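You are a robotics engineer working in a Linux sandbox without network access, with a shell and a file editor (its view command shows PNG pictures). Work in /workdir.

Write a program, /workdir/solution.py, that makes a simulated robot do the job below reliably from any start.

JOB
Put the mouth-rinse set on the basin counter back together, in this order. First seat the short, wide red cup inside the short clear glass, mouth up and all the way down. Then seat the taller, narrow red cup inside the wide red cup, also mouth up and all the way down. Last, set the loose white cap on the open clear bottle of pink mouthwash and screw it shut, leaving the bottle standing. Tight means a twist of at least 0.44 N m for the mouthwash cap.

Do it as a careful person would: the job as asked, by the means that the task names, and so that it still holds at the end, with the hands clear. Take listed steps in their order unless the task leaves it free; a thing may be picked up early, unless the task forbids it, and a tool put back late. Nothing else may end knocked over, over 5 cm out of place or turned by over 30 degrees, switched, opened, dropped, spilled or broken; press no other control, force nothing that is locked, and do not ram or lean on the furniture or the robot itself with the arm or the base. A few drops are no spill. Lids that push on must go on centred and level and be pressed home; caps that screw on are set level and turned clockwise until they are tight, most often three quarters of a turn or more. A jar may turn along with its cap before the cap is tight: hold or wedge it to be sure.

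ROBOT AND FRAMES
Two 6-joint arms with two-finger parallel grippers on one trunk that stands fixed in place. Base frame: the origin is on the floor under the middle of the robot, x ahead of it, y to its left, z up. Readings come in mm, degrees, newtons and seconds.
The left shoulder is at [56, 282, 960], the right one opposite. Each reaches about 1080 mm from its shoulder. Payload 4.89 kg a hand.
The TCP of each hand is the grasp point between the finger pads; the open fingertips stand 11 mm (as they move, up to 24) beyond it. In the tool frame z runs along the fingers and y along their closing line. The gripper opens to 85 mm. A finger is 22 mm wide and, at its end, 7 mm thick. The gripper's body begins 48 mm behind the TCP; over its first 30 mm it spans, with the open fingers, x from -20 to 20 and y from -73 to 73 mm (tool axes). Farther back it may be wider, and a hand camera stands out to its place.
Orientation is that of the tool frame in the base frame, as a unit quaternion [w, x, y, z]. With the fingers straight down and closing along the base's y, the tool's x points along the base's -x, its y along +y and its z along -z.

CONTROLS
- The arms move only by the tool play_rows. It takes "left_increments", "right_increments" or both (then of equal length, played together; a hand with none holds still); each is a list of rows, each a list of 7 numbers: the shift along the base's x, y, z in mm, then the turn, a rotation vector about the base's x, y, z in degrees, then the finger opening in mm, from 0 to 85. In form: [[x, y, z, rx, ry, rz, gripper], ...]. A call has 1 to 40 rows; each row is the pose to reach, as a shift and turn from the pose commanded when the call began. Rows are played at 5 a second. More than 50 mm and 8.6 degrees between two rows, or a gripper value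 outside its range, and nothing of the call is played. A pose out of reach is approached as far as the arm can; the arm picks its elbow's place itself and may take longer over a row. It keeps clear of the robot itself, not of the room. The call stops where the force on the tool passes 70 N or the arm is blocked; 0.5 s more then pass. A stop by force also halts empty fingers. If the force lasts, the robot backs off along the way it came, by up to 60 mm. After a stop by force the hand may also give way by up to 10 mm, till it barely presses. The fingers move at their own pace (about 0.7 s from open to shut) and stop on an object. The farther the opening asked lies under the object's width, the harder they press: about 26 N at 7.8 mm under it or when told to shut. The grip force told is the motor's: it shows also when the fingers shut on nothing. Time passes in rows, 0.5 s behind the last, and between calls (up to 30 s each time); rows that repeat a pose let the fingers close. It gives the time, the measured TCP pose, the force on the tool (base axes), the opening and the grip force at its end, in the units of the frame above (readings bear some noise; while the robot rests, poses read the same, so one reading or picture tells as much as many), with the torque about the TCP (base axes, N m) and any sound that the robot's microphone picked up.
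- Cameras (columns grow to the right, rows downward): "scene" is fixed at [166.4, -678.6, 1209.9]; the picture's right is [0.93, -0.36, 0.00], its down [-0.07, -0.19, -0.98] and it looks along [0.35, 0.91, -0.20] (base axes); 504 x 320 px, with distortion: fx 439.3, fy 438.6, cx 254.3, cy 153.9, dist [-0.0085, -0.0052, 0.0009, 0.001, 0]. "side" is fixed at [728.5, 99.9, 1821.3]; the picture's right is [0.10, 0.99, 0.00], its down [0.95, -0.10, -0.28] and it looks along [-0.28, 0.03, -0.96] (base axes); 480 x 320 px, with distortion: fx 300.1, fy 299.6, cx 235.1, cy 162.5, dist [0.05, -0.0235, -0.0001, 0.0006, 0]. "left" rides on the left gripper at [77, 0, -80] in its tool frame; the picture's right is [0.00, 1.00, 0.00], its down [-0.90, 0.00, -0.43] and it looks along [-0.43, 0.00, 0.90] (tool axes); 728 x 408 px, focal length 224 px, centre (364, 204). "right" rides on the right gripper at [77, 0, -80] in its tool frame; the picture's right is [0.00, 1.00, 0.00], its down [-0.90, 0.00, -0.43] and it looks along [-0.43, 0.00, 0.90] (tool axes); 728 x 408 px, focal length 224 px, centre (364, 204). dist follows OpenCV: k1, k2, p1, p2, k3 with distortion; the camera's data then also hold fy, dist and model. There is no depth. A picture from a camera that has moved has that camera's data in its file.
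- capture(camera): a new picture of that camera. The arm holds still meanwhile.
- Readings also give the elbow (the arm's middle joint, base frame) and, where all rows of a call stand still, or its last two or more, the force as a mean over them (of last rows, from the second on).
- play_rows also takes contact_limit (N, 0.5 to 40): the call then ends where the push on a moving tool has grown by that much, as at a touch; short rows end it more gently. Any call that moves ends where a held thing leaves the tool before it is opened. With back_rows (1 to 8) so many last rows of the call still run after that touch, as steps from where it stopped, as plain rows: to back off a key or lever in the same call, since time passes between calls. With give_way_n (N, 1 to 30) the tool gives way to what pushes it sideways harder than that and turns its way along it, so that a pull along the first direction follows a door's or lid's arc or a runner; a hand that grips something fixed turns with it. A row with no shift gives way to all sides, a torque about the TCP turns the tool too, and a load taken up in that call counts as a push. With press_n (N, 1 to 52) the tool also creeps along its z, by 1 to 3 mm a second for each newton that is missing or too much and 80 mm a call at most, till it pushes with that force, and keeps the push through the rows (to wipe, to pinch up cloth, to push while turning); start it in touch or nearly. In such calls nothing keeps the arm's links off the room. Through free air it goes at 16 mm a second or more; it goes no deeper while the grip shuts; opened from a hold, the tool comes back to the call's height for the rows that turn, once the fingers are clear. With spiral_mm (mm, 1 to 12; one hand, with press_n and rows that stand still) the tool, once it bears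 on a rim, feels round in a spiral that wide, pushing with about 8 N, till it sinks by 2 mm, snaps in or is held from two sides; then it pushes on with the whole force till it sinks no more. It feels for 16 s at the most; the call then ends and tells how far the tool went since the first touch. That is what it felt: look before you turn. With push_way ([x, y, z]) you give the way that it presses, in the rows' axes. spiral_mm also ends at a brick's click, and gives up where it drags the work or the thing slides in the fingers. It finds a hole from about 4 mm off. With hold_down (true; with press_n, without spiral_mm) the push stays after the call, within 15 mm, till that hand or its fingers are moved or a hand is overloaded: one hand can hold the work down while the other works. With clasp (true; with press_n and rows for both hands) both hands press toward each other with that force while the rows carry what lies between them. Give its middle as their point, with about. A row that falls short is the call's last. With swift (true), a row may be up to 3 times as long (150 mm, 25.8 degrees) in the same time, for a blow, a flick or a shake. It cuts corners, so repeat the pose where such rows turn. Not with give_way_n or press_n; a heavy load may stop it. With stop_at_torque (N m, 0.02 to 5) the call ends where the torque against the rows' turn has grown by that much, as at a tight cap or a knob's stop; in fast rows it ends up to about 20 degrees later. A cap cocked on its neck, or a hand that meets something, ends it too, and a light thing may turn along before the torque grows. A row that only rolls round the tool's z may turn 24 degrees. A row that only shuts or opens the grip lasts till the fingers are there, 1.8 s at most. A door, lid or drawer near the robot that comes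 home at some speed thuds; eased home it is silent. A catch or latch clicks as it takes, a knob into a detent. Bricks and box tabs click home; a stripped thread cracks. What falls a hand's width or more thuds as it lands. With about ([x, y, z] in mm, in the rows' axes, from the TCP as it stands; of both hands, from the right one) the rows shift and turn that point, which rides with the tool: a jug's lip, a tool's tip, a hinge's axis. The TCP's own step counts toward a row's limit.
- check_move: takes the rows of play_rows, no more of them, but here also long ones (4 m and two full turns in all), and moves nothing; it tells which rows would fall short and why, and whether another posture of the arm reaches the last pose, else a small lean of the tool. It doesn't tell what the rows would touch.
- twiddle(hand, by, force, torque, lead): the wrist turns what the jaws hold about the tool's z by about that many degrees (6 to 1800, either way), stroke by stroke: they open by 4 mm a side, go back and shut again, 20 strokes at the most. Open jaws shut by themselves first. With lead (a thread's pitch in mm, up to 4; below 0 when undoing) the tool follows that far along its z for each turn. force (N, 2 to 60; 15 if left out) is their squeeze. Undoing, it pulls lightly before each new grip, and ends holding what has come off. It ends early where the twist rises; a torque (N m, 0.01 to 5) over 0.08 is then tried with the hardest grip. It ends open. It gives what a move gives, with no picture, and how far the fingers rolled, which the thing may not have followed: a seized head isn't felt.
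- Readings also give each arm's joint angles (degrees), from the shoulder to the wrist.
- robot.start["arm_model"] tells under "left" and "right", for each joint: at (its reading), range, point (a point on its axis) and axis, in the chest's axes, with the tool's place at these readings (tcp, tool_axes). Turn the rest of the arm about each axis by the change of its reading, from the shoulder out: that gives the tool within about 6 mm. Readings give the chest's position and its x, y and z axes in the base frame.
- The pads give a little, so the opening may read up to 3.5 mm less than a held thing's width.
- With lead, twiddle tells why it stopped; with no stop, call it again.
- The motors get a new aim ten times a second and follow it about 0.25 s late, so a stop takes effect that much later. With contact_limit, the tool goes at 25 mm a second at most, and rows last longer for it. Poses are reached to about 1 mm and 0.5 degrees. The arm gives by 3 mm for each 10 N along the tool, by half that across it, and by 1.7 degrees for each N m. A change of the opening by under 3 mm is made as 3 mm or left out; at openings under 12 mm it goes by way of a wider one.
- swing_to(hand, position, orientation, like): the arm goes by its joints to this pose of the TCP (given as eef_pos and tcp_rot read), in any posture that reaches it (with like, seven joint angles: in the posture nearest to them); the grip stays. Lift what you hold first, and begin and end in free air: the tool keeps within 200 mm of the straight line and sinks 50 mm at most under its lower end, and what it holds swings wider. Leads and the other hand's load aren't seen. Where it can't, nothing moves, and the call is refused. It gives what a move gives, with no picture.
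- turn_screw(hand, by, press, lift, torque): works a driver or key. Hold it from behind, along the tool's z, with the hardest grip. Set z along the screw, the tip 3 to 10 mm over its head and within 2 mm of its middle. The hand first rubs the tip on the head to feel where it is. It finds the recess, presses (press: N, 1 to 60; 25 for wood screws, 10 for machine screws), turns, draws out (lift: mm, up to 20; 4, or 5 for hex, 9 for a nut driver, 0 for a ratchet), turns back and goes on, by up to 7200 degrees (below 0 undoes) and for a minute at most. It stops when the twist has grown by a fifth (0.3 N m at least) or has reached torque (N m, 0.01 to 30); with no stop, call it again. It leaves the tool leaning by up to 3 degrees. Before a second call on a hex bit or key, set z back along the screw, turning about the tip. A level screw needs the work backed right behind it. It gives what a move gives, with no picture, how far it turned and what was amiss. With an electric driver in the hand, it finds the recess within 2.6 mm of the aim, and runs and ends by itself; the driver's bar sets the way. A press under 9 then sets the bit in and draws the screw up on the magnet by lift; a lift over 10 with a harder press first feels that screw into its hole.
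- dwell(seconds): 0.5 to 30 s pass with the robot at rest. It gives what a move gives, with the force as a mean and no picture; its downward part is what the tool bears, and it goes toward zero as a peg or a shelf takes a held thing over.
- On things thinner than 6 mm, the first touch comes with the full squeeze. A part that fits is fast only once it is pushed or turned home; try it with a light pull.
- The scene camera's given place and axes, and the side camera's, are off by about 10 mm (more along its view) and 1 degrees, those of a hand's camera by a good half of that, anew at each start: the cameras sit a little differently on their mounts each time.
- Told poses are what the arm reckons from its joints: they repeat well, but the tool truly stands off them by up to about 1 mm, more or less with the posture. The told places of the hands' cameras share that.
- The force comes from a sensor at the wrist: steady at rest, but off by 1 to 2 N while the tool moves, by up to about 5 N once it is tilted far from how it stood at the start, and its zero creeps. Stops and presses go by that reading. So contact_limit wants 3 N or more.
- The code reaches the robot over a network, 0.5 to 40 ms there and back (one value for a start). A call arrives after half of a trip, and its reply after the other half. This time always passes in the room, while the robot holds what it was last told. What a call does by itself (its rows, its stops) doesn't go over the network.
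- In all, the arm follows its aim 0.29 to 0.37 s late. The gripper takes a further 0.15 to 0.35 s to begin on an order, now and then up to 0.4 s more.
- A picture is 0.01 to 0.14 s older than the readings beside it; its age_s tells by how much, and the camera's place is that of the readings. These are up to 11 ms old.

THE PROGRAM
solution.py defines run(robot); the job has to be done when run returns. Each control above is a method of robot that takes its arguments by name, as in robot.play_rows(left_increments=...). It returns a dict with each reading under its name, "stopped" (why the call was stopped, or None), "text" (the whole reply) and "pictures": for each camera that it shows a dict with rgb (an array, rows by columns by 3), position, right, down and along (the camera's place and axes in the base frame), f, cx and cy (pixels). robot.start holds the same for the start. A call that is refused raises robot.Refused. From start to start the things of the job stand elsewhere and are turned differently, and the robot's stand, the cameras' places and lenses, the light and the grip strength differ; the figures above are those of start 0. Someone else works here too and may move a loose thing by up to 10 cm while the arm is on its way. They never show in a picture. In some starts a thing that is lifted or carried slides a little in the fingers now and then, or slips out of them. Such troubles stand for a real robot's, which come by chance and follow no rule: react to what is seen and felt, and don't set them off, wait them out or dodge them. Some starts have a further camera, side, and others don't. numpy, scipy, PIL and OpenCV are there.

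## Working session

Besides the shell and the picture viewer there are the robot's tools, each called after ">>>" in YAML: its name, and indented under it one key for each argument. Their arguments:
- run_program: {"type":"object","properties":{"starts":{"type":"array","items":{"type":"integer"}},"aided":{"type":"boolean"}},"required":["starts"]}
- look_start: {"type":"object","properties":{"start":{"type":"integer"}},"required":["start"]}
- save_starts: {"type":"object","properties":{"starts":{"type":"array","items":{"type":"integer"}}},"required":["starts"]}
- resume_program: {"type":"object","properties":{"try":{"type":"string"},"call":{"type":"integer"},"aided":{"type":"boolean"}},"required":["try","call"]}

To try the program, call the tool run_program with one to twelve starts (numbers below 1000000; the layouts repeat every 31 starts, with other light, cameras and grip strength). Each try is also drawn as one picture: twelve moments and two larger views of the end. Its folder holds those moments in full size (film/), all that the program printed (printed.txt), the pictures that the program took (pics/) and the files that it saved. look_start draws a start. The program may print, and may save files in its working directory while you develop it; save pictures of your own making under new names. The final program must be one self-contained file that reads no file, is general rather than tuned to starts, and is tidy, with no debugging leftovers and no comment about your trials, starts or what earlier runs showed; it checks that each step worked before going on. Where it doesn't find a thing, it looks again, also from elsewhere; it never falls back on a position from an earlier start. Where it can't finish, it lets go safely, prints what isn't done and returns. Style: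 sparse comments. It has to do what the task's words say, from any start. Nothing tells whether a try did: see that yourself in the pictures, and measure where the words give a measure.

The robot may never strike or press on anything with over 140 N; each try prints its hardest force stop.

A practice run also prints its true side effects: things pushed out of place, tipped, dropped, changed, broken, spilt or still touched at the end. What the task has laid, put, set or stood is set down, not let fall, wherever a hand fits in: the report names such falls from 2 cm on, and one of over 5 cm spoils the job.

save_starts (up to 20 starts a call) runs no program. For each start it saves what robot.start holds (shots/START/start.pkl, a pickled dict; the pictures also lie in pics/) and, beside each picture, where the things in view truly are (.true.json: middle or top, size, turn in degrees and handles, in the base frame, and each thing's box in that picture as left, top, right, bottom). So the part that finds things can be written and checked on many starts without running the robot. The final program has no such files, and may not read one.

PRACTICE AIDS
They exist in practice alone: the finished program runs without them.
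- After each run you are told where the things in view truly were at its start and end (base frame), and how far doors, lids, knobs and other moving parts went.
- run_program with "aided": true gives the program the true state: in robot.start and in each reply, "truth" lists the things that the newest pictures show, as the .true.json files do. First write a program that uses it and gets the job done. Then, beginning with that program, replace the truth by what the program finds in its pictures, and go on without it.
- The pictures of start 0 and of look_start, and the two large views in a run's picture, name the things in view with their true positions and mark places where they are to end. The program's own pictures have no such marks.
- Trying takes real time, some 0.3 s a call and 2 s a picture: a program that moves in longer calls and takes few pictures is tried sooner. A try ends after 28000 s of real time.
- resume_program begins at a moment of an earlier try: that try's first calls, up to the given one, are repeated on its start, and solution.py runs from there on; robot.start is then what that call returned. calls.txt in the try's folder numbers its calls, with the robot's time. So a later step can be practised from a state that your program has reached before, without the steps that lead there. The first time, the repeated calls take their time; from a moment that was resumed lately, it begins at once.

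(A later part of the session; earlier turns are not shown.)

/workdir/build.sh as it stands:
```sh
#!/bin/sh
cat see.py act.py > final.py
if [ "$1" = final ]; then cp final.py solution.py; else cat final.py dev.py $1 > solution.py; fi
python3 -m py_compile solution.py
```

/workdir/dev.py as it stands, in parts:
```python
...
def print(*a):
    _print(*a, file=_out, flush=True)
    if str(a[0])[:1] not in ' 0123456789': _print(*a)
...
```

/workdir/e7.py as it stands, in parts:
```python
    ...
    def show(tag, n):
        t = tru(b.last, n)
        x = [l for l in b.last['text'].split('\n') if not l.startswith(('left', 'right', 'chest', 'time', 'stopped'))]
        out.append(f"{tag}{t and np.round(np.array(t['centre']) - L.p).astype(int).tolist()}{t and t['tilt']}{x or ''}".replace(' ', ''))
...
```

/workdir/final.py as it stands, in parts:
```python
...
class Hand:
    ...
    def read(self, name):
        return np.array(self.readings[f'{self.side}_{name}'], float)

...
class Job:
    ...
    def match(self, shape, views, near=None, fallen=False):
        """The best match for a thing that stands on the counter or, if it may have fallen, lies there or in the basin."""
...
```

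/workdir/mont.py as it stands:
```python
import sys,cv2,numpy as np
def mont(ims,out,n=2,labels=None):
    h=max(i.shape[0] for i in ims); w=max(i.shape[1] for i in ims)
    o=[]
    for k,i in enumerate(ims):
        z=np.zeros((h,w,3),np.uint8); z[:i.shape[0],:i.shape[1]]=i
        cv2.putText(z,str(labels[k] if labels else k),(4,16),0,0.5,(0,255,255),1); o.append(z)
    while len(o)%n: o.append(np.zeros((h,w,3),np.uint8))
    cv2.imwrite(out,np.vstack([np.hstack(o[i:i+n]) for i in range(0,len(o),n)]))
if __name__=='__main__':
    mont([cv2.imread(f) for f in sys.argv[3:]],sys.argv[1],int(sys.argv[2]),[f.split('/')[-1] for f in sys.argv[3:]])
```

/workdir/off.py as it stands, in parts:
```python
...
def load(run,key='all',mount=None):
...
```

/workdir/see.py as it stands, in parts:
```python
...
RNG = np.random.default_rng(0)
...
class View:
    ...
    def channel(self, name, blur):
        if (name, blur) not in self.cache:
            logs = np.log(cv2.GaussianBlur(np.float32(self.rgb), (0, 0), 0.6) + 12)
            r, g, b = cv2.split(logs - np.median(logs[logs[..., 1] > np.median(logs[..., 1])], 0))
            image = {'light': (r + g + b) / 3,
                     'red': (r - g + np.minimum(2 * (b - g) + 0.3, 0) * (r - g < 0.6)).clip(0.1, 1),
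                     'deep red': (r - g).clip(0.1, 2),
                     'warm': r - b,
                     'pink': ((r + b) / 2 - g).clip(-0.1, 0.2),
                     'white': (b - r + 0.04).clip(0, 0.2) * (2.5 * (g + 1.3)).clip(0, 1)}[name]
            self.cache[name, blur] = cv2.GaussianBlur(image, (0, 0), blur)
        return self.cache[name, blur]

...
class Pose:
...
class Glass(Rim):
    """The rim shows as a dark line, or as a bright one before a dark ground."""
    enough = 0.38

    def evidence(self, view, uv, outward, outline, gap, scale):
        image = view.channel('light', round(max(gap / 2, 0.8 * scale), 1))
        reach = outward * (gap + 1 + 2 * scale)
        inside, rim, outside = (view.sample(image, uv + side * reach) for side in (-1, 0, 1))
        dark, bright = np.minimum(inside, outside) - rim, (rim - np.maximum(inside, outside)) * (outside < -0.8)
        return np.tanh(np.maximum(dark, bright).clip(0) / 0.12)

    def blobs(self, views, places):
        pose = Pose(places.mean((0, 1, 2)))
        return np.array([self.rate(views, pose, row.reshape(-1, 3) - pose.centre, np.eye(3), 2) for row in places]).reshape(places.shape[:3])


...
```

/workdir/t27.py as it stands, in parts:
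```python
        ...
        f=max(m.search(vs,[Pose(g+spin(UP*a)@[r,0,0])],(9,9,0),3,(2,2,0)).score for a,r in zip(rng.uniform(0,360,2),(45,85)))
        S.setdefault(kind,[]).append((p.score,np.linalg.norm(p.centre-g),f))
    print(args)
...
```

```bash
cd /workdir && cat /tmp/bash_jobs.1000/81b077c5dc34/stdout; free -m | head -2; sed -i "s/        S.setdefault(kind,\[\])/        for v in vs: v.cache={}\n        S.setdefault(kind,[])/; s/for args in \[.*\]:/for args in eval(__import__('sys').argv[1]):/" t27.py; export OMP_NUM_THREADS=1 OPENBLAS_NUM_THREADS=1; (timeout 550 python3 -u t27.py "[('light',0.12),('r',0.12),('r',0.08)]" > a.txt &  timeout 550 python3 -u t27.py "[('r',0.06),('r',0.08,0.8,2,-0.5),('r',0.08,0.8,3)]" > b.txt; wait); cat a.txt b.txt
```

```text
               total        used        free      shared  buff/cache   available
Mem:            3984         261        3819          13          55        3723
('light', 0.12)
    survey true [0.49, 0.6, 0.69] err [1.08, 2.01, 2.35] false [0.11, 0.45, 0.92]
    wide true [0.52, 0.65, 0.87] err [1.2, 2.09, 2.15] false [0.18, 0.25, 0.36]
    tall true [0.28, 0.64, 0.8] err [1.52, 2.46, 5.84] false [0.16, 0.25, 0.31]
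    seated true [0.37, 0.5, 0.65] err [1.22, 1.85, 2.3] false [0.13, 0.18, 0.2]
('r', 0.12)
    survey true [0.49, 0.6, 0.69] err [1.14, 1.82, 2.44] false [0.11, 0.2, 0.91]
    wide true [0.5, 0.63, 0.87] err [1.17, 2.05, 2.18] false [0.15, 0.22, 0.33]
    tall true [0.42, 0.65, 0.85] err [1.49, 2.12, 2.65] false [0.15, 0.24, 0.31]
    seated true [0.4, 0.56, 0.7] err [1.12, 1.76, 2.37] false [0.1, 0.17, 0.27]
('r', 0.08)
    survey true [0.55, 0.67, 0.76] err [1.09, 1.82, 2.34] false [0.13, 0.2, 0.87]
    wide true [0.54, 0.67, 0.9] err [1.19, 2.04, 2.27] false [0.18, 0.28, 0.37]
    tall true [0.47, 0.7, 0.91] err [1.51, 2.17, 2.66] false [0.18, 0.28, 0.37]
    seated true [0.45, 0.61, 0.76] err [1.05, 1.71, 1.9] false [0.13, 0.21, 0.28]
('r', 0.06)
    survey true [0.58, 0.7, 0.78] err [1.11, 1.74, 2.43] false [0.15, 0.21, 0.88]
    wide true [0.55, 0.68, 0.92] err [1.27, 1.95, 2.28] false [0.21, 0.31, 0.4]
    tall true [0.48, 0.72, 0.93] err [1.52, 2.17, 2.69] false [0.21, 0.31, 0.41]
    seated true [0.47, 0.64, 0.78] err [1.02, 1.71, 1.9] false [0.15, 0.23, 0.3]
('r', 0.08, 0.8, 2, -0.5)
    survey true [0.56, 0.68, 0.77] err [1.09, 1.82, 2.27] false [0.13, 0.22, 0.8]
    wide true [0.68, 0.72, 0.91] err [1.19, 2.1, 2.34] false [0.18, 0.28, 0.43]
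    tall true [0.61, 0.76, 0.91] err [1.53, 2.16, 2.46] false [0.19, 0.3, 0.36]
    seated true [0.46, 0.63, 0.77] err [1.06, 1.7, 2.22] false [0.14, 0.23, 0.3]
('r', 0.08, 0.8, 3)
    survey true [0.54, 0.67, 0.76] err [1.21, 1.9, 2.27] false [0.15, 0.23, 0.96]
    wide true [0.56, 0.68, 0.93] err [1.16, 2.11, 2.52] false [0.23, 0.32, 0.4]
    tall true [0.47, 0.71, 0.9] err [1.47, 2.33, 2.94] false [0.22, 0.33, 0.43]
    seated true [0.45, 0.61, 0.79] err [1.2, 1.83, 2.74] false [0.15, 0.21, 0.25]
```

```bash
cd /workdir && python3 - <<'E'
s=open('see.py').read()
def rep(a,b):
    global s
    assert s.count(a)==1,(s.count(a),a)
    s=s.replace(a,b)
rep("""            image = {'light': (r + g + b) / 3,
""","""            image = {'light': (r + g + b) / 3,
                     'red light': r,
""")
rep('''    """The rim shows as a dark line, or as a bright one before a dark ground."""
    enough = 0.38
''','''    """The rim shows as a dark line, or as a bright one before a dark ground; in red light the cups hardly show."""
    enough = 0.45
''')
rep("view.channel('light', round(max(gap / 2, 0.8 * scale), 1))","view.channel('red light', round(max(gap / 2, 0.8 * scale), 1))")
rep("(outside < -0.8)","(outside < -0.5)")
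rep("np.maximum(dark, bright).clip(0) / 0.12","np.maximum(dark, bright).clip(0) / 0.08")
open('see.py','w').write(s)
E
./build.sh final; cat > t28.py <<'E'
from off import *
import copy,sys, final as F
G=pickle.load(open('glass.pkl','rb'))
j=F.Job.__new__(F.Job); j.level=824
for blur,noise in eval(sys.argv[1]):
    R=[]
    for run,kind,vs,g in G:
        if kind!='survey': continue
        ws=[]
        for v in vs:
            w=copy.copy(v); w.cache={}
            if blur: w.rgb=cv2.GaussianBlur(v.rgb,(0,0),blur)
            if noise: w.rgb=np.uint8((w.rgb+RNG.normal(0,noise,w.rgb.shape)).clip(0,255))
            ws.append(w)
        T=vs[-1].truth; j.things={s:Pose(T[n]['centre']) for s,n in ((F.WIDE,'wide rinse cup'),(F.TALL,'tall rinse cup'),(F.CAP,'mouthwash cap'))}
        p=j.match(F.GLASS,ws); j.things[None]=p; q=j.match(F.GLASS,ws)
        R.append((round(p.score,2),round(float(np.linalg.norm(p.centre-g)),1),round(q.score,2),run))
    print(blur,noise,sorted(R)[:3],'bad',[r for r in R if r[1]>4],'second',sorted(r[2] for r in R)[-4:],flush=True)
E
export OMP_NUM_THREADS=1 OPENBLAS_NUM_THREADS=1; (timeout 550 python3 -u t28.py "[(0,0),(0,5)]" > a.txt &  timeout 550 python3 -u t28.py "[(0.7,0)]" > b.txt; wait); cat a.txt b.txt
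```

```text
0 0 [(0.56, 0.4, 0.4, '030_start103'), (0.66, 2.2, 0.34, '026_start64'), (0.68, 0.7, 0.47, '022_start10')] bad [] second [0.43, 0.44, 0.47, 0.48]
0 5 [(0.56, 0.3, 0.4, '030_start103'), (0.67, 2.2, 0.34, '026_start64'), (0.68, 1.7, 0.38, '022_start11')] bad [] second [0.43, 0.44, 0.46, 0.46]
0.7 0 [(0.52, 0.4, 0.39, '030_start103'), (0.63, 1.7, 0.38, '022_start11'), (0.63, 2.2, 0.32, '026_start64')] bad [] second [0.41, 0.44, 0.46, 0.49]
```

```bash
cd /workdir && ./build.sh upset.py
```

```text
(no output)
```

>>> run_program:
  starts: [93,95,96,97,99,102,104,107]
  aided: true

```text
start 93: the program ran to its end; ended at 405 s after 258 calls; force stops 0; side effects: none; picture: runs/031_start93/film.png
truly, at the start (base frame, mm): wide rinse cup middle [457.0, 0.0, 849.0], turned -113.0 degrees; cup glass top [669.0, 32.0, 829.0], turned -151.0 degrees; tall rinse cup middle [370.0, -20.0, 858.0], turned 135.0 degrees; rinse cup top [457.0, 0.0, 828.0], turned -113.0 degrees; mouthwash bottle middle [780.0, 21.0, 922.0], turned -90.0 degrees; mouthwash cap middle [400.0, 150.0, 844.0], turned -90.0 degrees; sprayer head middle [418.0, 670.0, 1083.0], turned -128.0 degrees; faucet lever middle [790.0, 325.0, 928.0], turned to -0.0 degrees (shut 0.0, open 28.0); bathroom cleaner trigger middle [434.0, 691.0, 1075.0], turned to -0.0 degrees (shut 0.0, open 20.0); face wash pump middle [833.0, 119.0, 1021.0], slid to -0.0 (shut 0.0, open 8.0); hand soap pump middle [706.0, 616.0, 1024.0], slid to -0.0 (shut 0.0, open 14.0); towel ring top [296.0, 691.0, 1147.0], turned -90.0 degrees; face wash pump collar middle [837.0, 119.0, 989.0], turned -18.0 degrees; faucet temperature swivel middle [807.0, 325.0, 899.0], turned to -0.0 degrees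 (shut -45.0, open 45.0)
truly, at the end (base frame, mm): wide rinse cup middle [669.0, 31.0, 854.0], turned -57.0 degrees; cup glass top [669.0, 32.0, 829.0], turned -151.0 degrees; tall rinse cup middle [669.0, 32.0, 867.0], turned 128.0 degrees; rinse cup top [669.0, 31.0, 833.0], turned -57.0 degrees; mouthwash bottle middle [777.0, 24.0, 922.0], turned -90.0 degrees; towel ring top [296.0, 691.0, 1147.0], turned -90.0 degrees; sprayer head middle [418.0, 670.0, 1083.0], turned -128.0 degrees; ribbed fingertip towel middle [299.0, 691.0, 1071.0], its own corners [[227.0, 695.0, 980.0], [368.0, 690.0, 986.0], [367.0, 703.0, 985.0], [225.0, 700.0, 984.0]], 12% lying open; bathroom cleaner trigger middle [434.0, 691.0, 1075.0], turned to -0.0 degrees (shut 0.0, open 20.0); mouthwash cap middle [777.0, 24.0, 1028.0], turned 38.0 degrees; short glass middle [669.0, 32.0, 857.0], turned -151.0 degrees; foam soap pump middle [823.0, -165.0, 980.0], slid to -0.0 (shut 0.0, open 7.0); foam soap pump collar middle [826.0, -162.0, 949.0], turned -90.0 degrees
truly, parts that move: faucet lever turns from 0 (shut) to 28 (open) degrees: -0 at the start, -0 to -0 on the way, -0 at the end; bathroom cleaner trigger turns from 0 (shut) to 20 (open) degrees: -0 at the start, -0 to -0 on the way, -0 at the end; face wash pump slides from 0 (shut) to 8 (open) mm: -0 at the start, -0 to -0 on the way, -0 at the end; hand soap pump slides from 0 (shut) to 14 (open) mm: -0 at the start, -0 to -0 on the way, -0 at the end; faucet temperature swivel turns from -45 (shut) to 45 (open) degrees: -0 at the start, -0 to -0 on the way, -0 at the end; foam soap pump slides from 0 (shut) to 7 (open) mm: -0 at the start, -0 to -0 on the way, -0 at the end; paper holder arm turns from 0 (shut) to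 90 (open) degrees: 0 at the start, 0 to 0 on the way, 0 at the end; drain lift rod slides from 0 (shut) to 22 (open) mm: -0 at the start, -0 to -0 on the way, -0 at the end
Looking again, since the glass is not where it was.
Looking again, since the tall cup is not where it was.
The cap is shut with 0.63 N m.

start 95: the program ran to its end; ended at 399 s after 248 calls; force stops 0; side effects: none; picture: runs/031_start95/film.png
truly, at the start (base frame, mm): wide rinse cup middle [455.0, -69.0, 849.0], turned -73.0 degrees; cup glass top [775.0, -25.0, 829.0], turned 125.0 degrees; tall rinse cup middle [628.0, -46.0, 858.0], turned -72.0 degrees; rinse cup top [455.0, -69.0, 828.0], turned -73.0 degrees; mouthwash bottle middle [830.0, -162.0, 922.0], turned -90.0 degrees; mouthwash cap middle [450.0, 50.0, 844.0], turned -90.0 degrees
truly, at the end (base frame, mm): wide rinse cup middle [775.0, -25.0, 854.0], turned -104.0 degrees; cup glass top [775.0, -25.0, 829.0], turned 125.0 degrees; tall rinse cup middle [774.0, -24.0, 867.0], turned -30.0 degrees; rinse cup top [775.0, -25.0, 833.0], turned -104.0 degrees; mouthwash bottle middle [829.0, -160.0, 922.0], turned -90.0 degrees; towel ring top [346.0, 591.0, 1147.0], turned -90.0 degrees; ribbed fingertip towel middle [349.0, 591.0, 1071.0], its own corners [[277.0, 595.0, 980.0], [418.0, 590.0, 986.0], [417.0, 603.0, 985.0], [275.0, 600.0, 984.0]], 12% lying open; sprayer head middle [468.0, 570.0, 1083.0], turned -128.0 degrees; bathroom cleaner trigger middle [484.0, 591.0, 1075.0], turned to -0.0 degrees (shut 0.0, open 20.0); mouthwash cap middle [829.0, -160.0, 1028.0], turned 26.0 degrees; short glass middle [775.0, -25.0, 857.0], turned 125.0 degrees
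truly, parts that move: bathroom cleaner trigger turns from 0 (shut) to 20 (open) degrees: -0 at the start, -0 to -0 on the way, -0 at the end; face wash pump slides from 0 (shut) to 8 (open) mm: -0 at the start, -0 to -0 on the way, -0 at the end; faucet lever turns from 0 (shut) to 28 (open) degrees: -0 at the start, -0 to -0 on the way, -0 at the end; faucet temperature swivel turns from -45 (shut) to 45 (open) degrees: -0 at the start, -0 to -0 on the way, -0 at the end; foam soap pump slides from 0 (shut) to 7 (open) mm: -0 at the start, -0 to -0 on the way, -0 at the end; drain lift rod slides from 0 (shut) to 22 (open) mm: -0 at the start, -0 to -0 on the way, -0 at the end; paper holder arm turns from 0 (shut) to 90 (open) degrees: 0 at the start, 0 to 0 on the way, 0 at the end; hand soap pump slides from 0 (shut) to 14 (open) mm: -0 at the start, -0 to -0 on the way, -0 at the end
Looking again, since the glass is not where it was.
The cap is shut with 0.61 N m.

start 96: the program ran to its end; ended at 306 s after 194 calls; force stops 0; side effects: none; picture: runs/031_start96/film.png
truly, at the start (base frame, mm): wide rinse cup middle [374.0, 29.0, 849.0], turned 91.0 degrees; cup glass top [473.0, 73.0, 829.0], turned 108.0 degrees; tall rinse cup middle [441.0, -25.0, 858.0], turned 92.0 degrees; rinse cup top [374.0, 29.0, 828.0], turned 91.0 degrees; mouthwash bottle middle [748.0, -20.0, 922.0], turned -90.0 degrees; foam soap pump middle [791.0, -206.0, 980.0], slid to -0.0 (shut 0.0, open 7.0); foam soap pump collar middle [794.0, -203.0, 949.0], turned -90.0 degrees; face wash pump middle [833.0, 119.0, 1021.0], slid to -0.0 (shut 0.0, open 8.0); mouthwash cap middle [400.0, 150.0, 844.0], turned -90.0 degrees; short glass middle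 [473.0, 73.0, 857.0], turned 108.0 degrees; face wash pump collar middle [837.0, 119.0, 989.0], turned -18.0 degrees; faucet lever middle [790.0, 325.0, 928.0], turned to -0.0 degrees (shut 0.0, open 28.0); foam soap dispenser middle [794.0, -203.0, 883.0], turned -90.0 degrees; faucet temperature swivel middle [807.0, 325.0, 899.0], turned to -0.0 degrees (shut -45.0, open 45.0)
truly, at the end (base frame, mm): wide rinse cup middle [473.0, 72.0, 854.0], turned 90.0 degrees; cup glass top [473.0, 73.0, 829.0], turned 108.0 degrees; tall rinse cup middle [472.0, 72.0, 867.0], turned 92.0 degrees; rinse cup top [473.0, 72.0, 833.0], turned 90.0 degrees; mouthwash bottle middle [751.0, -21.0, 922.0], turned -90.0 degrees; towel ring top [296.0, 691.0, 1147.0], turned -90.0 degrees; mouthwash cap middle [751.0, -21.0, 1028.0], turned 37.0 degrees; sprayer head middle [418.0, 670.0, 1083.0], turned -128.0 degrees; short glass middle [473.0, 73.0, 857.0], turned 108.0 degrees; ribbed fingertip towel middle [299.0, 691.0, 1071.0], its own corners [[227.0, 695.0, 980.0], [368.0, 690.0, 986.0], [367.0, 703.0, 985.0], [225.0, 700.0, 984.0]], 12% lying open; foam soap pump middle [791.0, -206.0, 980.0], slid to -0.0 (shut 0.0, open 7.0); bathroom cleaner trigger middle [434.0, 691.0, 1075.0], turned to -0.0 degrees (shut 0.0, open 20.0); foam soap pump collar middle [794.0, -203.0, 949.0], turned -90.0 degrees; foam soap dispenser middle [794.0, -203.0, 883.0], turned -90.0 degrees
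truly, parts that move: foam soap pump slides from 0 (shut) to 7 (open) mm: -0 at the start, -0 to -0 on the way, -0 at the end; face wash pump slides from 0 (shut) to 8 (open) mm: -0 at the start, -0 to -0 on the way, -0 at the end; faucet lever turns from 0 (shut) to 28 (open) degrees: -0 at the start, -0 to -0 on the way, -0 at the end; faucet temperature swivel turns from -45 (shut) to 45 (open) degrees: -0 at the start, -0 to -0 on the way, -0 at the end; bathroom cleaner trigger turns from 0 (shut) to 20 (open) degrees: -0 at the start, -0 to -0 on the way, -0 at the end; paper holder arm turns from 0 (shut) to 90 (open) degrees: 0 at the start, 0 to 0 on the way, 0 at the end; drain lift rod slides from 0 (shut) to 22 (open) mm: -0 at the start, -0 to -0 on the way, -0 at the end; lotion pump slides from 0 (shut) to 8 (open) mm: -0 at the start, -0 to -0 on the way, -0 at the end
The cap is shut with 0.61 N m.

start 97: the program ran to its end; ended at 386 s after 235 calls; force stops 0; side effects: none; picture: runs/031_start97/film.png
truly, at the start (base frame, mm): wide rinse cup middle [442.0, -38.0, 849.0], turned -144.0 degrees; cup glass top [596.0, -64.0, 829.0], turned 29.0 degrees; tall rinse cup middle [355.0, -52.0, 858.0], turned 117.0 degrees; rinse cup top [442.0, -38.0, 828.0], turned -144.0 degrees; mouthwash bottle middle [780.0, -28.0, 922.0], turned -90.0 degrees; mouthwash cap middle [400.0, 100.0, 844.0], turned -90.0 degrees; faucet lever middle [790.0, 275.0, 928.0], turned to -0.0 degrees (shut 0.0, open 28.0); foam soap pump middle [823.0, -214.0, 980.0], slid to -0.0 (shut 0.0, open 7.0); face wash pump middle [833.0, 69.0, 1021.0], slid to -0.0 (shut 0.0, open 8.0); sprayer head middle [418.0, 620.0, 1083.0], turned -128.0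 degrees; short glass middle [596.0, -64.0, 857.0], turned 29.0 degrees; face wash pump collar middle [837.0, 69.0, 989.0], turned -18.0 degrees; foam soap pump collar middle [826.0, -211.0, 949.0], turned -90.0 degrees; faucet temperature swivel middle [807.0, 275.0, 899.0], turned to -0.0 degrees (shut -45.0, open 45.0); hand soap pump middle [706.0, 566.0, 1024.0], slid to -0.0 (shut 0.0, open 14.0); bathroom cleaner trigger middle [434.0, 641.0, 1075.0], turned to -0.0 degrees (shut 0.0, open 20.0)
truly, at the end (base frame, mm): wide rinse cup middle [593.0, -64.0, 854.0], turned -142.0 degrees; cup glass top [596.0, -64.0, 829.0], turned 29.0 degrees; tall rinse cup middle [594.0, -64.0, 867.0], turned 123.0 degrees; rinse cup top [593.0, -64.0, 833.0], turned -142.0 degrees; mouthwash bottle middle [782.0, -28.0, 922.0], turned -90.0 degrees; towel ring top [296.0, 641.0, 1147.0], turned -90.0 degrees; sprayer head middle [418.0, 620.0, 1083.0], turned -128.0 degrees; short glass middle [596.0, -64.0, 857.0], turned 29.0 degrees; ribbed fingertip towel middle [299.0, 641.0, 1071.0], its own corners [[227.0, 645.0, 980.0], [368.0, 640.0, 986.0], [367.0, 653.0, 985.0], [225.0, 650.0, 984.0]], 12% lying open; bathroom cleaner trigger middle [434.0, 641.0, 1075.0], turned to -0.0 degrees (shut 0.0, open 20.0); mouthwash cap middle [782.0, -28.0, 1028.0], turned 37.0 degrees; foam soap pump middle [823.0, -214.0, 980.0], slid to -0.0 (shut 0.0, open 7.0); foam soap pump collar middle [826.0, -211.0, 949.0], turned -90.0 degrees
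truly, parts that move: faucet lever turns from 0 (shut) to 28 (open) degrees: -0 at the start, -0 to -0 on the way, -0 at the end; foam soap pump slides from 0 (shut) to 7 (open) mm: -0 at the start, -0 to -0 on the way, -0 at the end; face wash pump slides from 0 (shut) to 8 (open) mm: -0 at the start, -0 to -0 on the way, -0 at the end; faucet temperature swivel turns from -45 (shut) to 45 (open) degrees: -0 at the start, -0 to -0 on the way, -0 at the end; hand soap pump slides from 0 (shut) to 14 (open) mm: -0 at the start, -0 to -0 on the way, -0 at the end; bathroom cleaner trigger turns from 0 (shut) to 20 (open) degrees: -0 at the start, -0 to -0 on the way, -0 at the end; paper holder arm turns from 0 (shut) to 90 (open) degrees: 0 at the start, 0 to 0 on the way, 0 at the end; drain lift rod slides from 0 (shut) to 22 (open) mm: -0 at the start, -0 to -0 on the way, -0 at the end
Looking again, since the wide cup is not in the hand.
Looking again, since the cap is not where it was.
The cap is shut with 0.61 N m.

start 99: the program ran to its end; ended at 325 s after 201 calls; force stops 0; side effects: none; picture: runs/031_start99/film.png
truly, at the start (base frame, mm): wide rinse cup middle [460.0, 45.0, 849.0], turned -46.0 degrees; cup glass top [644.0, -4.0, 829.0], turned 138.0 degrees; tall rinse cup middle [712.0, 91.0, 858.0], turned -85.0 degrees; rinse cup top [460.0, 45.0, 828.0], turned -46.0 degrees; mouthwash bottle middle [780.0, 11.0, 922.0], turned -90.0 degrees; foam soap pump middle [823.0, -175.0, 980.0], slid to -0.0 (shut 0.0, open 7.0); foam soap pump collar middle [826.0, -172.0, 949.0], turned -90.0 degrees; short glass middle [644.0, -4.0, 857.0], turned 138.0 degrees; sprayer head middle [418.0, 670.0, 1083.0], turned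 -128.0 degrees; towel ring top [296.0, 691.0, 1147.0], turned -90.0 degrees; bathroom cleaner trigger middle [434.0, 691.0, 1075.0], turned to -0.0 degrees (shut 0.0, open 20.0); mouthwash cap middle [400.0, 150.0, 844.0], turned -90.0 degrees; foam soap dispenser middle [826.0, -172.0, 883.0], turned -90.0 degrees; face wash pump middle [833.0, 119.0, 1021.0], slid to -0.0 (shut 0.0, open 8.0)
truly, at the end (base frame, mm): wide rinse cup middle [644.0, -4.0, 854.0], turned -45.0 degrees; cup glass top [644.0, -4.0, 829.0], turned 138.0 degrees; tall rinse cup middle [644.0, -3.0, 867.0], turned -85.0 degrees; rinse cup top [644.0, -4.0, 833.0], turned -45.0 degrees; mouthwash bottle middle [778.0, 8.0, 922.0], turned -91.0 degrees; towel ring top [296.0, 691.0, 1147.0], turned -90.0 degrees; sprayer head middle [418.0, 670.0, 1083.0], turned -128.0 degrees; ribbed fingertip towel middle [299.0, 691.0, 1071.0], its own corners [[227.0, 695.0, 980.0], [368.0, 690.0, 986.0], [367.0, 703.0, 985.0], [225.0, 700.0, 984.0]], 12% lying open; short glass middle [644.0, -4.0, 857.0], turned 138.0 degrees; mouthwash cap middle [778.0, 8.0, 1028.0], turned 39.0 degrees; bathroom cleaner trigger middle [434.0, 691.0, 1075.0], turned to -0.0 degrees (shut 0.0, open 20.0); foam soap pump middle [823.0, -175.0, 980.0], slid to -0.0 (shut 0.0, open 7.0); foam soap pump collar middle [826.0, -172.0, 949.0], turned -90.0 degrees
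truly, parts that move: foam soap pump slides from 0 (shut) to 7 (open) mm: -0 at the start, -0 to -0 on the way, -0 at the end; bathroom cleaner trigger turns from 0 (shut) to 20 (open) degrees: -0 at the start, -0 to -0 on the way, -0 at the end; face wash pump slides from 0 (shut) to 8 (open) mm: -0 at the start, -0 to -0 on the way, -0 at the end; faucet lever turns from 0 (shut) to 28 (open) degrees: -0 at the start, -0 to -0 on the way, -0 at the end; faucet temperature swivel turns from -45 (shut) to 45 (open) degrees: -0 at the start, -0 to -0 on the way, -0 at the end; drain lift rod slides from 0 (shut) to 22 (open) mm: -0 at the start, -0 to -0 on the way, -0 at the end; lotion pump slides from 0 (shut) to 8 (open) mm: -0 at the start, -0 to -0 on the way, -0 at the end; hand soap pump slides from 0 (shut) to 14 (open) mm: -0 at the start, -0 to -0 on the way, -0 at the end
Looking again, since dev drop.
The cap is shut with 0.60 N m.

start 102: the program ran to its end; ended at 387 s after 235 calls; force stops 0; side effects: none; picture: runs/031_start102/film.png
truly, at the start (base frame, mm): wide rinse cup middle [415.0, -10.0, 849.0], turned -56.0 degrees; cup glass top [694.0, -13.0, 829.0], turned 36.0 degrees; tall rinse cup middle [550.0, -25.0, 858.0], turned 5.0 degrees; rinse cup top [415.0, -10.0, 828.0], turned -56.0 degrees; mouthwash bottle middle [780.0, -30.0, 922.0], turned -90.0 degrees; foam soap pump middle [823.0, -216.0, 980.0], slid to -0.0 (shut 0.0, open 7.0); foam soap pump collar middle [826.0, -213.0, 949.0], turned -90.0 degrees; mouthwash cap middle [400.0, 100.0, 844.0], turned -90.0 degrees; face wash pump middle [833.0, 69.0, 1021.0], slid to -0.0 (shut 0.0, open 8.0); faucet lever middle [790.0, 275.0, 928.0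], turned to -0.0 degrees (shut 0.0, open 28.0); face wash pump collar middle [837.0, 69.0, 989.0], turned -18.0 degrees; faucet temperature swivel middle [807.0, 275.0, 899.0], turned to -0.0 degrees (shut -45.0, open 45.0); short glass middle [694.0, -13.0, 857.0], turned 36.0 degrees; foam soap dispenser middle [826.0, -213.0, 883.0], turned -90.0 degrees; face wash bottle middle [837.0, 69.0, 905.0], turned -18.0 degrees; hand soap pump middle [706.0, 566.0, 1024.0], slid to -0.0 (shut 0.0, open 14.0)
truly, at the end (base frame, mm): wide rinse cup middle [694.0, -14.0, 854.0], turned -10.0 degrees; cup glass top [694.0, -13.0, 829.0], turned 36.0 degrees; tall rinse cup middle [694.0, -13.0, 867.0], turned 110.0 degrees; rinse cup top [694.0, -14.0, 833.0], turned -10.0 degrees; mouthwash bottle middle [779.0, -29.0, 922.0], turned -91.0 degrees; towel ring top [296.0, 641.0, 1147.0], turned -90.0 degrees; sprayer head middle [418.0, 620.0, 1083.0], turned -128.0 degrees; ribbed fingertip towel middle [299.0, 641.0, 1071.0], its own corners [[227.0, 645.0, 980.0], [368.0, 640.0, 986.0], [367.0, 653.0, 985.0], [225.0, 650.0, 984.0]], 12% lying open; bathroom cleaner trigger middle [434.0, 641.0, 1075.0], turned to -0.0 degrees (shut 0.0, open 20.0); mouthwash cap middle [779.0, -29.0, 1028.0], turned 34.0 degrees; short glass middle [694.0, -13.0, 857.0], turned 36.0 degrees; foam soap pump middle [823.0, -216.0, 980.0], slid to -0.0 (shut 0.0, open 7.0); foam soap pump collar middle [826.0, -213.0, 949.0], turned -90.0 degrees
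truly, parts that move: foam soap pump slides from 0 (shut) to 7 (open) mm: -0 at the start, -0 to -0 on the way, -0 at the end; face wash pump slides from 0 (shut) to 8 (open) mm: -0 at the start, -0 to -0 on the way, -0 at the end; faucet lever turns from 0 (shut) to 28 (open) degrees: -0 at the start, -0 to -0 on the way, -0 at the end; faucet temperature swivel turns from -45 (shut) to 45 (open) degrees: -0 at the start, -0 to -0 on the way, -0 at the end; hand soap pump slides from 0 (shut) to 14 (open) mm: -0 at the start, -0 to -0 on the way, -0 at the end; bathroom cleaner trigger turns from 0 (shut) to 20 (open) degrees: -0 at the start, -0 to -0 on the way, -0 at the end; drain lift rod slides from 0 (shut) to 22 (open) mm: -0 at the start, -0 to -0 on the way, -0 at the end; lotion pump slides from 0 (shut) to 8 (open) mm: -0 at the start, -0 to -0 on the way, -0 at the end
Looking again, since dev drop.
The cap is shut with 0.61 N m.

start 104: the program ran to its end; ended at 235 s after 145 calls; force stops 0; side effects: none; picture: runs/031_start104/film.png
truly, at the start (base frame, mm): wide rinse cup middle [306.0, 26.0, 849.0], turned 9.0 degrees; cup glass top [647.0, -65.0, 829.0], turned -31.0 degrees; tall rinse cup middle [496.0, -38.0, 858.0], turned 151.0 degrees; rinse cup top [306.0, 26.0, 828.0], turned 9.0 degrees; mouthwash bottle middle [730.0, -110.0, 922.0], turned -90.0 degrees; foam soap pump middle [773.0, -296.0, 980.0], slid to -0.0 (shut 0.0, open 7.0); foam soap pump collar middle [776.0, -293.0, 949.0], turned -90.0 degrees; face wash pump middle [783.0, 69.0, 1021.0], slid to -0.0 (shut 0.0, open 8.0); mouthwash cap middle [350.0, 100.0, 844.0], turned -90.0 degrees; face wash pump collar middle [787.0, 69.0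, 989.0], turned -18.0 degrees; short glass middle [647.0, -65.0, 857.0], turned -31.0 degrees; faucet lever middle [740.0, 275.0, 928.0], turned to -0.0 degrees (shut 0.0, open 28.0); foam soap dispenser middle [776.0, -293.0, 883.0], turned -90.0 degrees
truly, at the end (base frame, mm): wide rinse cup middle [281.0, 83.0, 25.0], turned -150.0 degrees; cup glass top [647.0, -65.0, 829.0], turned -31.0 degrees; tall rinse cup middle [496.0, -38.0, 858.0], turned 151.0 degrees; mouthwash bottle middle [730.0, -110.0, 922.0], turned -90.0 degrees; towel ring top [246.0, 641.0, 1147.0], turned -90.0 degrees; sprayer head middle [368.0, 620.0, 1083.0], turned -128.0 degrees; ribbed fingertip towel middle [249.0, 641.0, 1071.0], its own corners [[177.0, 645.0, 980.0], [318.0, 640.0, 986.0], [317.0, 653.0, 985.0], [175.0, 650.0, 984.0]], 12% lying open; bathroom cleaner trigger middle [384.0, 641.0, 1075.0], turned to -0.0 degrees (shut 0.0, open 20.0); short glass middle [647.0, -65.0, 857.0], turned -31.0 degrees; mouthwash cap middle [350.0, 100.0, 844.0], turned -90.0 degrees; foam soap pump middle [773.0, -296.0, 980.0], slid to -0.0 (shut 0.0, open 7.0); foam soap pump collar middle [776.0, -293.0, 949.0], turned -90.0 degrees; face wash pump middle [783.0, 69.0, 1021.0], slid to -0.0 (shut 0.0, open 8.0); face wash pump collar middle [787.0, 69.0, 989.0], turned -18.0 degrees; foam soap dispenser middle [776.0, -293.0, 883.0], turned -90.0 degrees
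truly, parts that move: foam soap pump slides from 0 (shut) to 7 (open) mm: -0 at the start, -0 to -0 on the way, -0 at the end; face wash pump slides from 0 (shut) to 8 (open) mm: -0 at the start, -0 to -0 on the way, -0 at the end; faucet lever turns from 0 (shut) to 28 (open) degrees: -0 at the start, -0 to -0 on the way, -0 at the end; bathroom cleaner trigger turns from 0 (shut) to 20 (open) degrees: -0 at the start, -0 to -0 on the way, -0 at the end; faucet temperature swivel turns from -45 (shut) to 45 (open) degrees: -0 at the start, -0 to -0 on the way, -0 at the end; paper holder arm turns from 0 (shut) to 90 (open) degrees: 0 at the start, 0 to 0 on the way, 0 at the end; drain lift rod slides from 0 (shut) to 22 (open) mm: -0 at the start, -0 to -0 on the way, -0 at the end; lotion pump slides from 0 (shut) to 8 (open) mm: -0 at the start, -0 to -0 on the way, -0 at the end
Looking again, since dev drop.
Looking again, since the wide cup rolled away.
Stopped, since the wide cup is lost. Not done: seat the wide cup, seat the tall cup, shut the bottle, check the cups.

start 107: the program ran to its end; ended at 396 s after 230 calls; force stops 0; side effects: none; picture: runs/031_start107/film.png
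truly, at the start (base frame, mm): wide rinse cup middle [408.0, -39.0, 849.0], turned 74.0 degrees; cup glass top [636.0, -58.0, 829.0], turned 179.0 degrees; tall rinse cup middle [756.0, -55.0, 858.0], turned -4.0 degrees; rinse cup top [408.0, -39.0, 828.0], turned 74.0 degrees; mouthwash bottle middle [830.0, -27.0, 922.0], turned -90.0 degrees; mouthwash cap middle [450.0, 100.0, 844.0], turned -90.0 degrees; short glass middle [636.0, -58.0, 857.0], turned 179.0 degrees; foam soap pump middle [873.0, -213.0, 980.0], slid to -0.0 (shut 0.0, open 7.0)
truly, at the end (base frame, mm): wide rinse cup middle [635.0, -58.0, 854.0], turned 75.0 degrees; cup glass top [636.0, -58.0, 829.0], turned 179.0 degrees; tall rinse cup middle [636.0, -58.0, 867.0], turned -85.0 degrees; rinse cup top [635.0, -58.0, 833.0], turned 75.0 degrees; mouthwash bottle middle [828.0, -25.0, 922.0], turned -90.0 degrees; towel ring top [346.0, 641.0, 1147.0], turned -90.0 degrees; ribbed fingertip towel middle [349.0, 641.0, 1071.0], its own corners [[277.0, 645.0, 980.0], [418.0, 640.0, 986.0], [417.0, 653.0, 985.0], [275.0, 650.0, 984.0]], 12% lying open; sprayer head middle [468.0, 620.0, 1083.0], turned -128.0 degrees; short glass middle [636.0, -58.0, 857.0], turned 179.0 degrees; bathroom cleaner trigger middle [484.0, 641.0, 1075.0], turned to -0.0 degrees (shut 0.0, open 20.0); mouthwash cap middle [828.0, -25.0, 1028.0], turned 34.0 degrees
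truly, parts that move: foam soap pump slides from 0 (shut) to 7 (open) mm: -0 at the start, -0 to -0 on the way, -0 at the end; bathroom cleaner trigger turns from 0 (shut) to 20 (open) degrees: -0 at the start, -0 to -0 on the way, -0 at the end; face wash pump slides from 0 (shut) to 8 (open) mm: -0 at the start, -0 to -0 on the way, -0 at the end; faucet lever turns from 0 (shut) to 28 (open) degrees: -0 at the start, -0 to -0 on the way, -0 at the end; faucet temperature swivel turns from -45 (shut) to 45 (open) degrees: -0 at the start, -0 to -0 on the way, -0 at the end; drain lift rod slides from 0 (shut) to 22 (open) mm: -0 at the start, -0 to -0 on the way, -0 at the end; paper holder arm turns from 0 (shut) to 90 (open) degrees: 0 at the start, 0 to 0 on the way, 0 at the end; hand soap pump slides from 0 (shut) to 14 (open) mm: -0 at the start, -0 to -0 on the way, -0 at the end
Looking again, since dev drop.
The cap is shut with 0.60 N m.
```

```bash
cd /workdir && ls && cat runs/031_start97/dev.txt | head -100
```

```text
__pycache__
a.txt
act.py
act_v1.py
act_v3.py
act_v4.py
b.txt
base.py
build.sh
cal.pkl
cal.py
capped.pkl
close.pkl
dev.py
drop.py
e1.py
e10.py
e11.py
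e2.py
e3.py
e4.py
e5.py
e6.py
e7.py
e8.py
e9.py
final.py
flip.pkl
glass.pkl
hand2.pkl
inhand.pkl
kin.py
lib_truth.py
mk_cal.py
mk_cal2.py
mont.py
off.py
pics
probe.py
rep.sh
runs
see.py
see_v1.py
see_v3.py
shots
show.py
solution.py
start0
stats.py
t1.py
t10.py
t11.py
t12.py
t13.py
t14.py
t15.py
t16.py
t17.py
t18.py
t19.py
t2.py
t20.py
t21.py
t22.py
t23.py
t24.py
t25.py
t26.py
t27.py
t28.py
t3.py
t4.py
t5.py
t6.py
t7.py
t8.py
t9.py
upset.py
v
vis.py
23s [17] #8 survey  wide cup [440.7 -38.7 848.5] t0 s0.83 err [-1.3 -0.7 -0.5] t0 | tall cup [354.1 -52.5 857.5] t0 s0.91 err [-0.9 -0.5 -0.5] t0 | cap [399.3  98.8 843.5] t0 s0.83 err [-0.7 -1.2 -0.5] t0 | glass [593.8 -64.2 856. ] t0 s0.76 err [-2.2 -0.2 -1. ] t0 | bottle [775.7 -28.4 922. ] t0 s0.67 err [-4.3 -0.4 -0. ] t0 | level 823.7242231300838 mount [ 4.6 -8.3 -2.   0.9 -0.2 -0.3]
34s [19] #9   in_place True wide cup [440.3 -38.6 848.5] t0 s0.84 err [-1.7 -0.6 -0.5] t0
36s [21] #10   in_place True wide cup [440.2 -38.7 848.5] t0 s0.80 err [-1.8 -0.7 -0.5] t0
   [23] r [440.4, -38.4, 876.8] F [-0.1, 0.0, 0.1] Tz 0.0 op 0.0 85.2 
40s [23] #10  reach_for  wide cup [440.2 -38.7 848.5] t0 s0.80 err [-80.8   3.3  -0.5] t0 | yaw -0 lean 0
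42s [25] #11 nest ! wide cup [440.2 -38.7 848.5] t0 s0.80 err [-80.8   3.3  -0.5] t0
Looking again, since the wide cup is not in the hand.
53s [33] #14 seated False wide cup [440.2 -38.7 848.5] t0 s0.80 err [-80.8   3.3  -0.5] t0
80s [50] #22  inspect True wide cup [519.1 -42.3 848.5] t0 s0.79 err [-1.9 -0.3 -0.5] t0
80s [50] #22 find  wide cup [519.1 -42.3 848.5] t0 s0.79 err [-1.9 -0.3 -0.5] t0
85s [52] #23   in_place True wide cup [519.  -42.1 848.5] t0 s0.82 err [-2.  -0.1 -0.5] t0
87s [54] #24   in_place True wide cup [518.9 -42.1 848.5] t0 s0.78 err [-2.1 -0.1 -0.5] t0
   [56] r [518.9, -41.9, 877.5] F [-0.5, 0.5, 0.4] Tz 0.01 op 0.0 85.2 
91s [56] #24  reach_for  wide cup [518.9 -42.1 848.5] t0 s0.78 err [-2.1 -0.1 -0.5] t0 | yaw -0 lean 0
98s [62] #26  follow_load  [-1.5  0.6 29.8] t0 err [ 0.4  0.2 -1.1] t2
98s [63] #27  in_place True glass [593.2 -63.2 856. ] t0 s0.93 err [-2.8  0.8 -1. ] t0
   [66] r [591.8, -63.7, 882.4] F [-0.4, 0.4, 0.5] Tz 0.0 op 31.6 85.2 row 31 (right hand): the force on the tool changed by as much as
112s [68] #27 nest  wide cup [593.3 -63.1 852.6] t0 s0.00 err [ 0.3  0.9 -1.4] t0
122s [76] #30 seated True glass [593.5 -64.7 856. ] t0 s0.77 err [-2.5 -0.7 -1. ] t0
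125s [78] #31   in_place True tall cup [353.2 -52.7 857.5] t0 s0.84 err [-1.8 -0.7 -0.5] t0
126s [80] #32   in_place True tall cup [353.  -52.5 857.5] t0 s0.80 err [-2.  -0.5 -0.5] t0
   [82] r [352.8, -52.7, 895.2] F [-0.2, 0.5, -0.1] Tz -0.02 op 0.0 85.2 
130s [82] #32  reach_for  tall cup [353.  -52.5 857.5] t0 s0.80 err [-2.  -0.5 -0.5] t0 | yaw 0 lean 0
138s [88] #34  follow_load  [-2.1  0.4 38.6] t0 err [ 1.1 -0.2 -1.6] t2
138s [89] #35  in_place True glass [594.6 -63.6 856. ] t0 s0.90 err [-1.4  0.4 -1. ] t0
   [92] r [592.6, -64.1, 904.6] F [0.0, 0.1, 0.7] Tz 0.0 op 19.2 85.2 row 30 (right hand): the force on the tool changed by as much as
152s [94] #35 nest  tall cup [594.8 -63.9 866. ] t0 s0.00 err [ 0.8  0.1 -1. ] t0
161s [101] #38 seated True glass [594.1 -64.4 856. ] t0 s0.71 err [-1.9 -0.4 -1. ] t0
  CORRUPT cap
171s [110] #42  measure_bottle  bottle [779.4 -28.2 919.2] t0 s0.56 err [-0.6 -0.2 -2.8] t0
177s [114] #43   in_place False cap [339.3  53.8 843.5] t0 s0.00 err [-60.7 -46.2  -0.5] t0
177s [114] #43  reach_for ! cap [339.3  53.8 843.5] t0 s0.00 err [-60.7 -46.2  -0.5] t0 | yaw 15 lean 0
177s [114] #43 set_cap ! cap [339.3  53.8 843.5] t0 s0.00 err [-60.7 -46.2  -0.5] t0
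Looking again, since the cap is not where it was.
186s [121] #46 capped False cap [339.3  53.8 843.5] t0 s0.00 err [-60.7 -46.2  -0.5] t0
219s [140] #54  inspect True cap [398.4  99.4 843.5] t0 s0.49 err [-1.6 -0.6 -0.5] t0
219s [140] #54 find  cap [398.4  99.4 843.5] t0 s0.49 err [-1.6 -0.6 -0.5] t0
236s [149] #58  measure_bottle  bottle [779.5 -28.3 919.1] t0 s0.54 err [-0.5 -0.3 -2.9] t0
241s [153] #59   in_place True cap [398.2  99.2 843.5] t0 s0.90 err [-1.8 -0.8 -0.5] t0
243s [155] #60   in_place True cap [397.6  99.3 843.5] t0 s0.88 err [-2.4 -0.7 -0.5] t0
   [157] r [397.6, 99.5, 850.3] F [0.0, 0.4, 0.3] Tz 0.02 op 66.0 85.2 
247s [157] #60  reach_for  cap [397.6  99.3 843.5] t0 s0.88 err [-2.4 -0.7 -0.5] t0 | yaw 15 lean 0
256s [164] #62  follow_load  [0.  0.  4.3] t0 err [-2.  -1.2 -1.2] t0
258s [166] #63  follow_load  [0.  0.  4.3] t0 err [-2.7 -0.5 -1.2] t0
   [168] r [779.5, -28.2, 1033.5] F [-0.3, 0.0, 0.8] Tz 0.01 op 40.8 85.2 row 15 (right hand): the force on the tool changed by as much as [782.0, -27.0, 1031.0] 0 -65.0 [782.0, -28.0, 923.0] 0 -90.0
267s [170] #63 set_cap  cap [397.6  99.3 843.5] t0 s0.88 err [-384.4  127.3 -187.5] t0
274s [176] #66 capped True cap [ 781.5  -27.8 1027.2] t1 s0.51 err [-0.5  0.2 -3.8] t0
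   [183] l [787.9, -28.6, 949.0] F [1.6, 4.2, -1.8] Tz -0.67 op 70.0 85.2  [782.0, -28.0, 1031.0] 0 -65.0 [782.0, -28.0, 922.0] 0 -90.0
292s [184] #66 hold_bottle  
300s [190] #69  capped True cap [ 781.4  -27.7 1027.4] t0 s0.50 err [-0.6  0.3 -3.6] t0
   [191] r [769.4, -31.3, 1082.8] F [-0.1, 0.5, -0.1] Tz -0.01 op 60.0 76.8  [782.0, -28.0, 1031.0] 0 -65.0 [782.0, -28.0, 922.0] 0 -90.0
   [192] r [781.3, -28.2, 1065.1] F [-0.4, 0.3, 0.2] Tz 0.02 op 60.0 76.8  [782.0, -28.0, 1031.0] 0 -65.0 [782.0, -28.0, 922.0] 0 -90.0
   [193] r [782.0, -27.3, 1037.7] F [-0.3, 0.0, 0.1] Tz 0.01 op 60.0 76.8  [782.0, -28.0, 1031.0] 0 -65.0 [782.0, -28.0, 922.0] 0 -90.0
   [194] r [781.8, -27.2, 1037.8] F [-0.9, -0.1, 0.3] Tz 0.01 op 40.8 76.8  [782.0, -28.0, 1031.0] 0 -65.0 [782.0, -28.0, 923.0] 0 -90.0
   [195] r [781.7, -27.7, 1036.9] F [-0.5, 0.4, 5.2] Tz 0.05 op 40.8 76.8  [782.0, -28.0, 1030.0] 0 -155.0 [782.0, -28.0, 923.0] 0 -90.0
   [196] r [781.7, -27.7, 1036.9] F [-0.4, 0.1, 0.1] Tz 0.01 op 55.9 76.8  [782.0, -28.0, 1030.0] 0 -155.0 [782.0, -28.0, 922.0] 0 -90.0
   [197] r [781.6, -27.6, 1035.2] F [-0.6, 0.0, -0.2] Tz 0.01 op 55.9 76.8  [782.0, -28.0, 1030.0] 0 -155.0 [782.0, -28.0, 922.0] 0 -90.0
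   [198] r [781.5, -27.6, 1035.3] F [-0.5, 0.3, -0.5] Tz 0.01 op 42.0 76.8  [782.0, -28.0, 1030.0] 0 -155.0 [782.0, -28.0, 922.0] 0 -90.0
   [199] r [781.5, -27.7, 1034.3] F [-0.3, 0.4, 3.2] Tz 0.04 op 42.0 76.8  [782.0, -28.0, 1029.0] 0 115.0 [782.0, -28.0, 923.0] 0 -90.0
   [200] r [781.4, -27.7, 1032.0] F [-0.4, 0.4, 0.0] Tz 0.01 op 55.6 76.8  [782.0, -28.0, 1029.0] 0 115.0 [782.0, -28.0, 922.0] 0 -90.0
   [201] r [781.4, -27.6, 1037.8] F [-0.1, 0.2, -0.6] Tz 0.0 op 55.6 76.8  [782.0, -28.0, 1029.0] 0 115.0 [782.0, -28.0, 922.0] 0 -90.0
   [202] r [781.5, -27.7, 1037.9] F [0.1, 0.1, 0.2] Tz 0.01 op 40.8 76.8  [782.0, -28.0, 1029.0] 0 115.0 [782.0, -28.0, 922.0] 0 -90.0
   [203] r [781.3, -27.6, 1037.0] F [-0.7, 1.0, 1.3] Tz -0.38 op 40.8 76.8 row 20 (right hand): the torque grew by the amount asked; the co [782.0, -28.0, 1028.0] 0 45.0 [782.0, -28.0, 923.0] 0 -89.0
   [204] r [781.5, -27.7, 1036.9] F [0.4, -0.2, -0.1] Tz 0.34 op 40.8 76.8  [782.0, -28.0, 1028.0] 0 44.0 [782.0, -28.0, 923.0] 0 -91.0
   [205] r [781.5, -27.7, 1036.9] F [0.0, 0.3, -0.4] Tz 0.44 op 40.8 76.8  [782.0, -28.0, 1028.0] 0 41.0 [782.0, -28.0, 923.0] 0 -91.0
   [206] r [781.5, -27.7, 1036.9] F [-0.2, 0.0, -0.1] Tz 0.52 op 40.8 76.8  [782.0, -28.0, 1028.0] 0 38.0 [782.0, -28.0, 923.0] 0 -91.0
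   [207] r [781.5, -27.7, 1036.8] F [0.1, -0.3, -0.2] Tz 0.62 op 40.8 76.8  [782.0, -28.0, 1028.0] 0 35.0 [782.0, -28.0, 923.0] 0 -91.0
342s [207] #69 tighten 0.61 cap [ 781.4  -27.7 1027.4] t0 s0.50 err [-0.6  0.3 -0.6] t0
364s [219] #69 withdraw  
371s [225] #72 capped True cap [ 781.4  -27.8 1024.4] t1 s0.52 err [-0.6  0.2 -3.6] t0
The cap is shut with 0.61 N m.
384s [234] #75 seated True glass [594.4 -64.6 856. ] t0 s0.72 err [-1.6 -0.6 -1. ] t0
384s [234] #75 withdraw  
```

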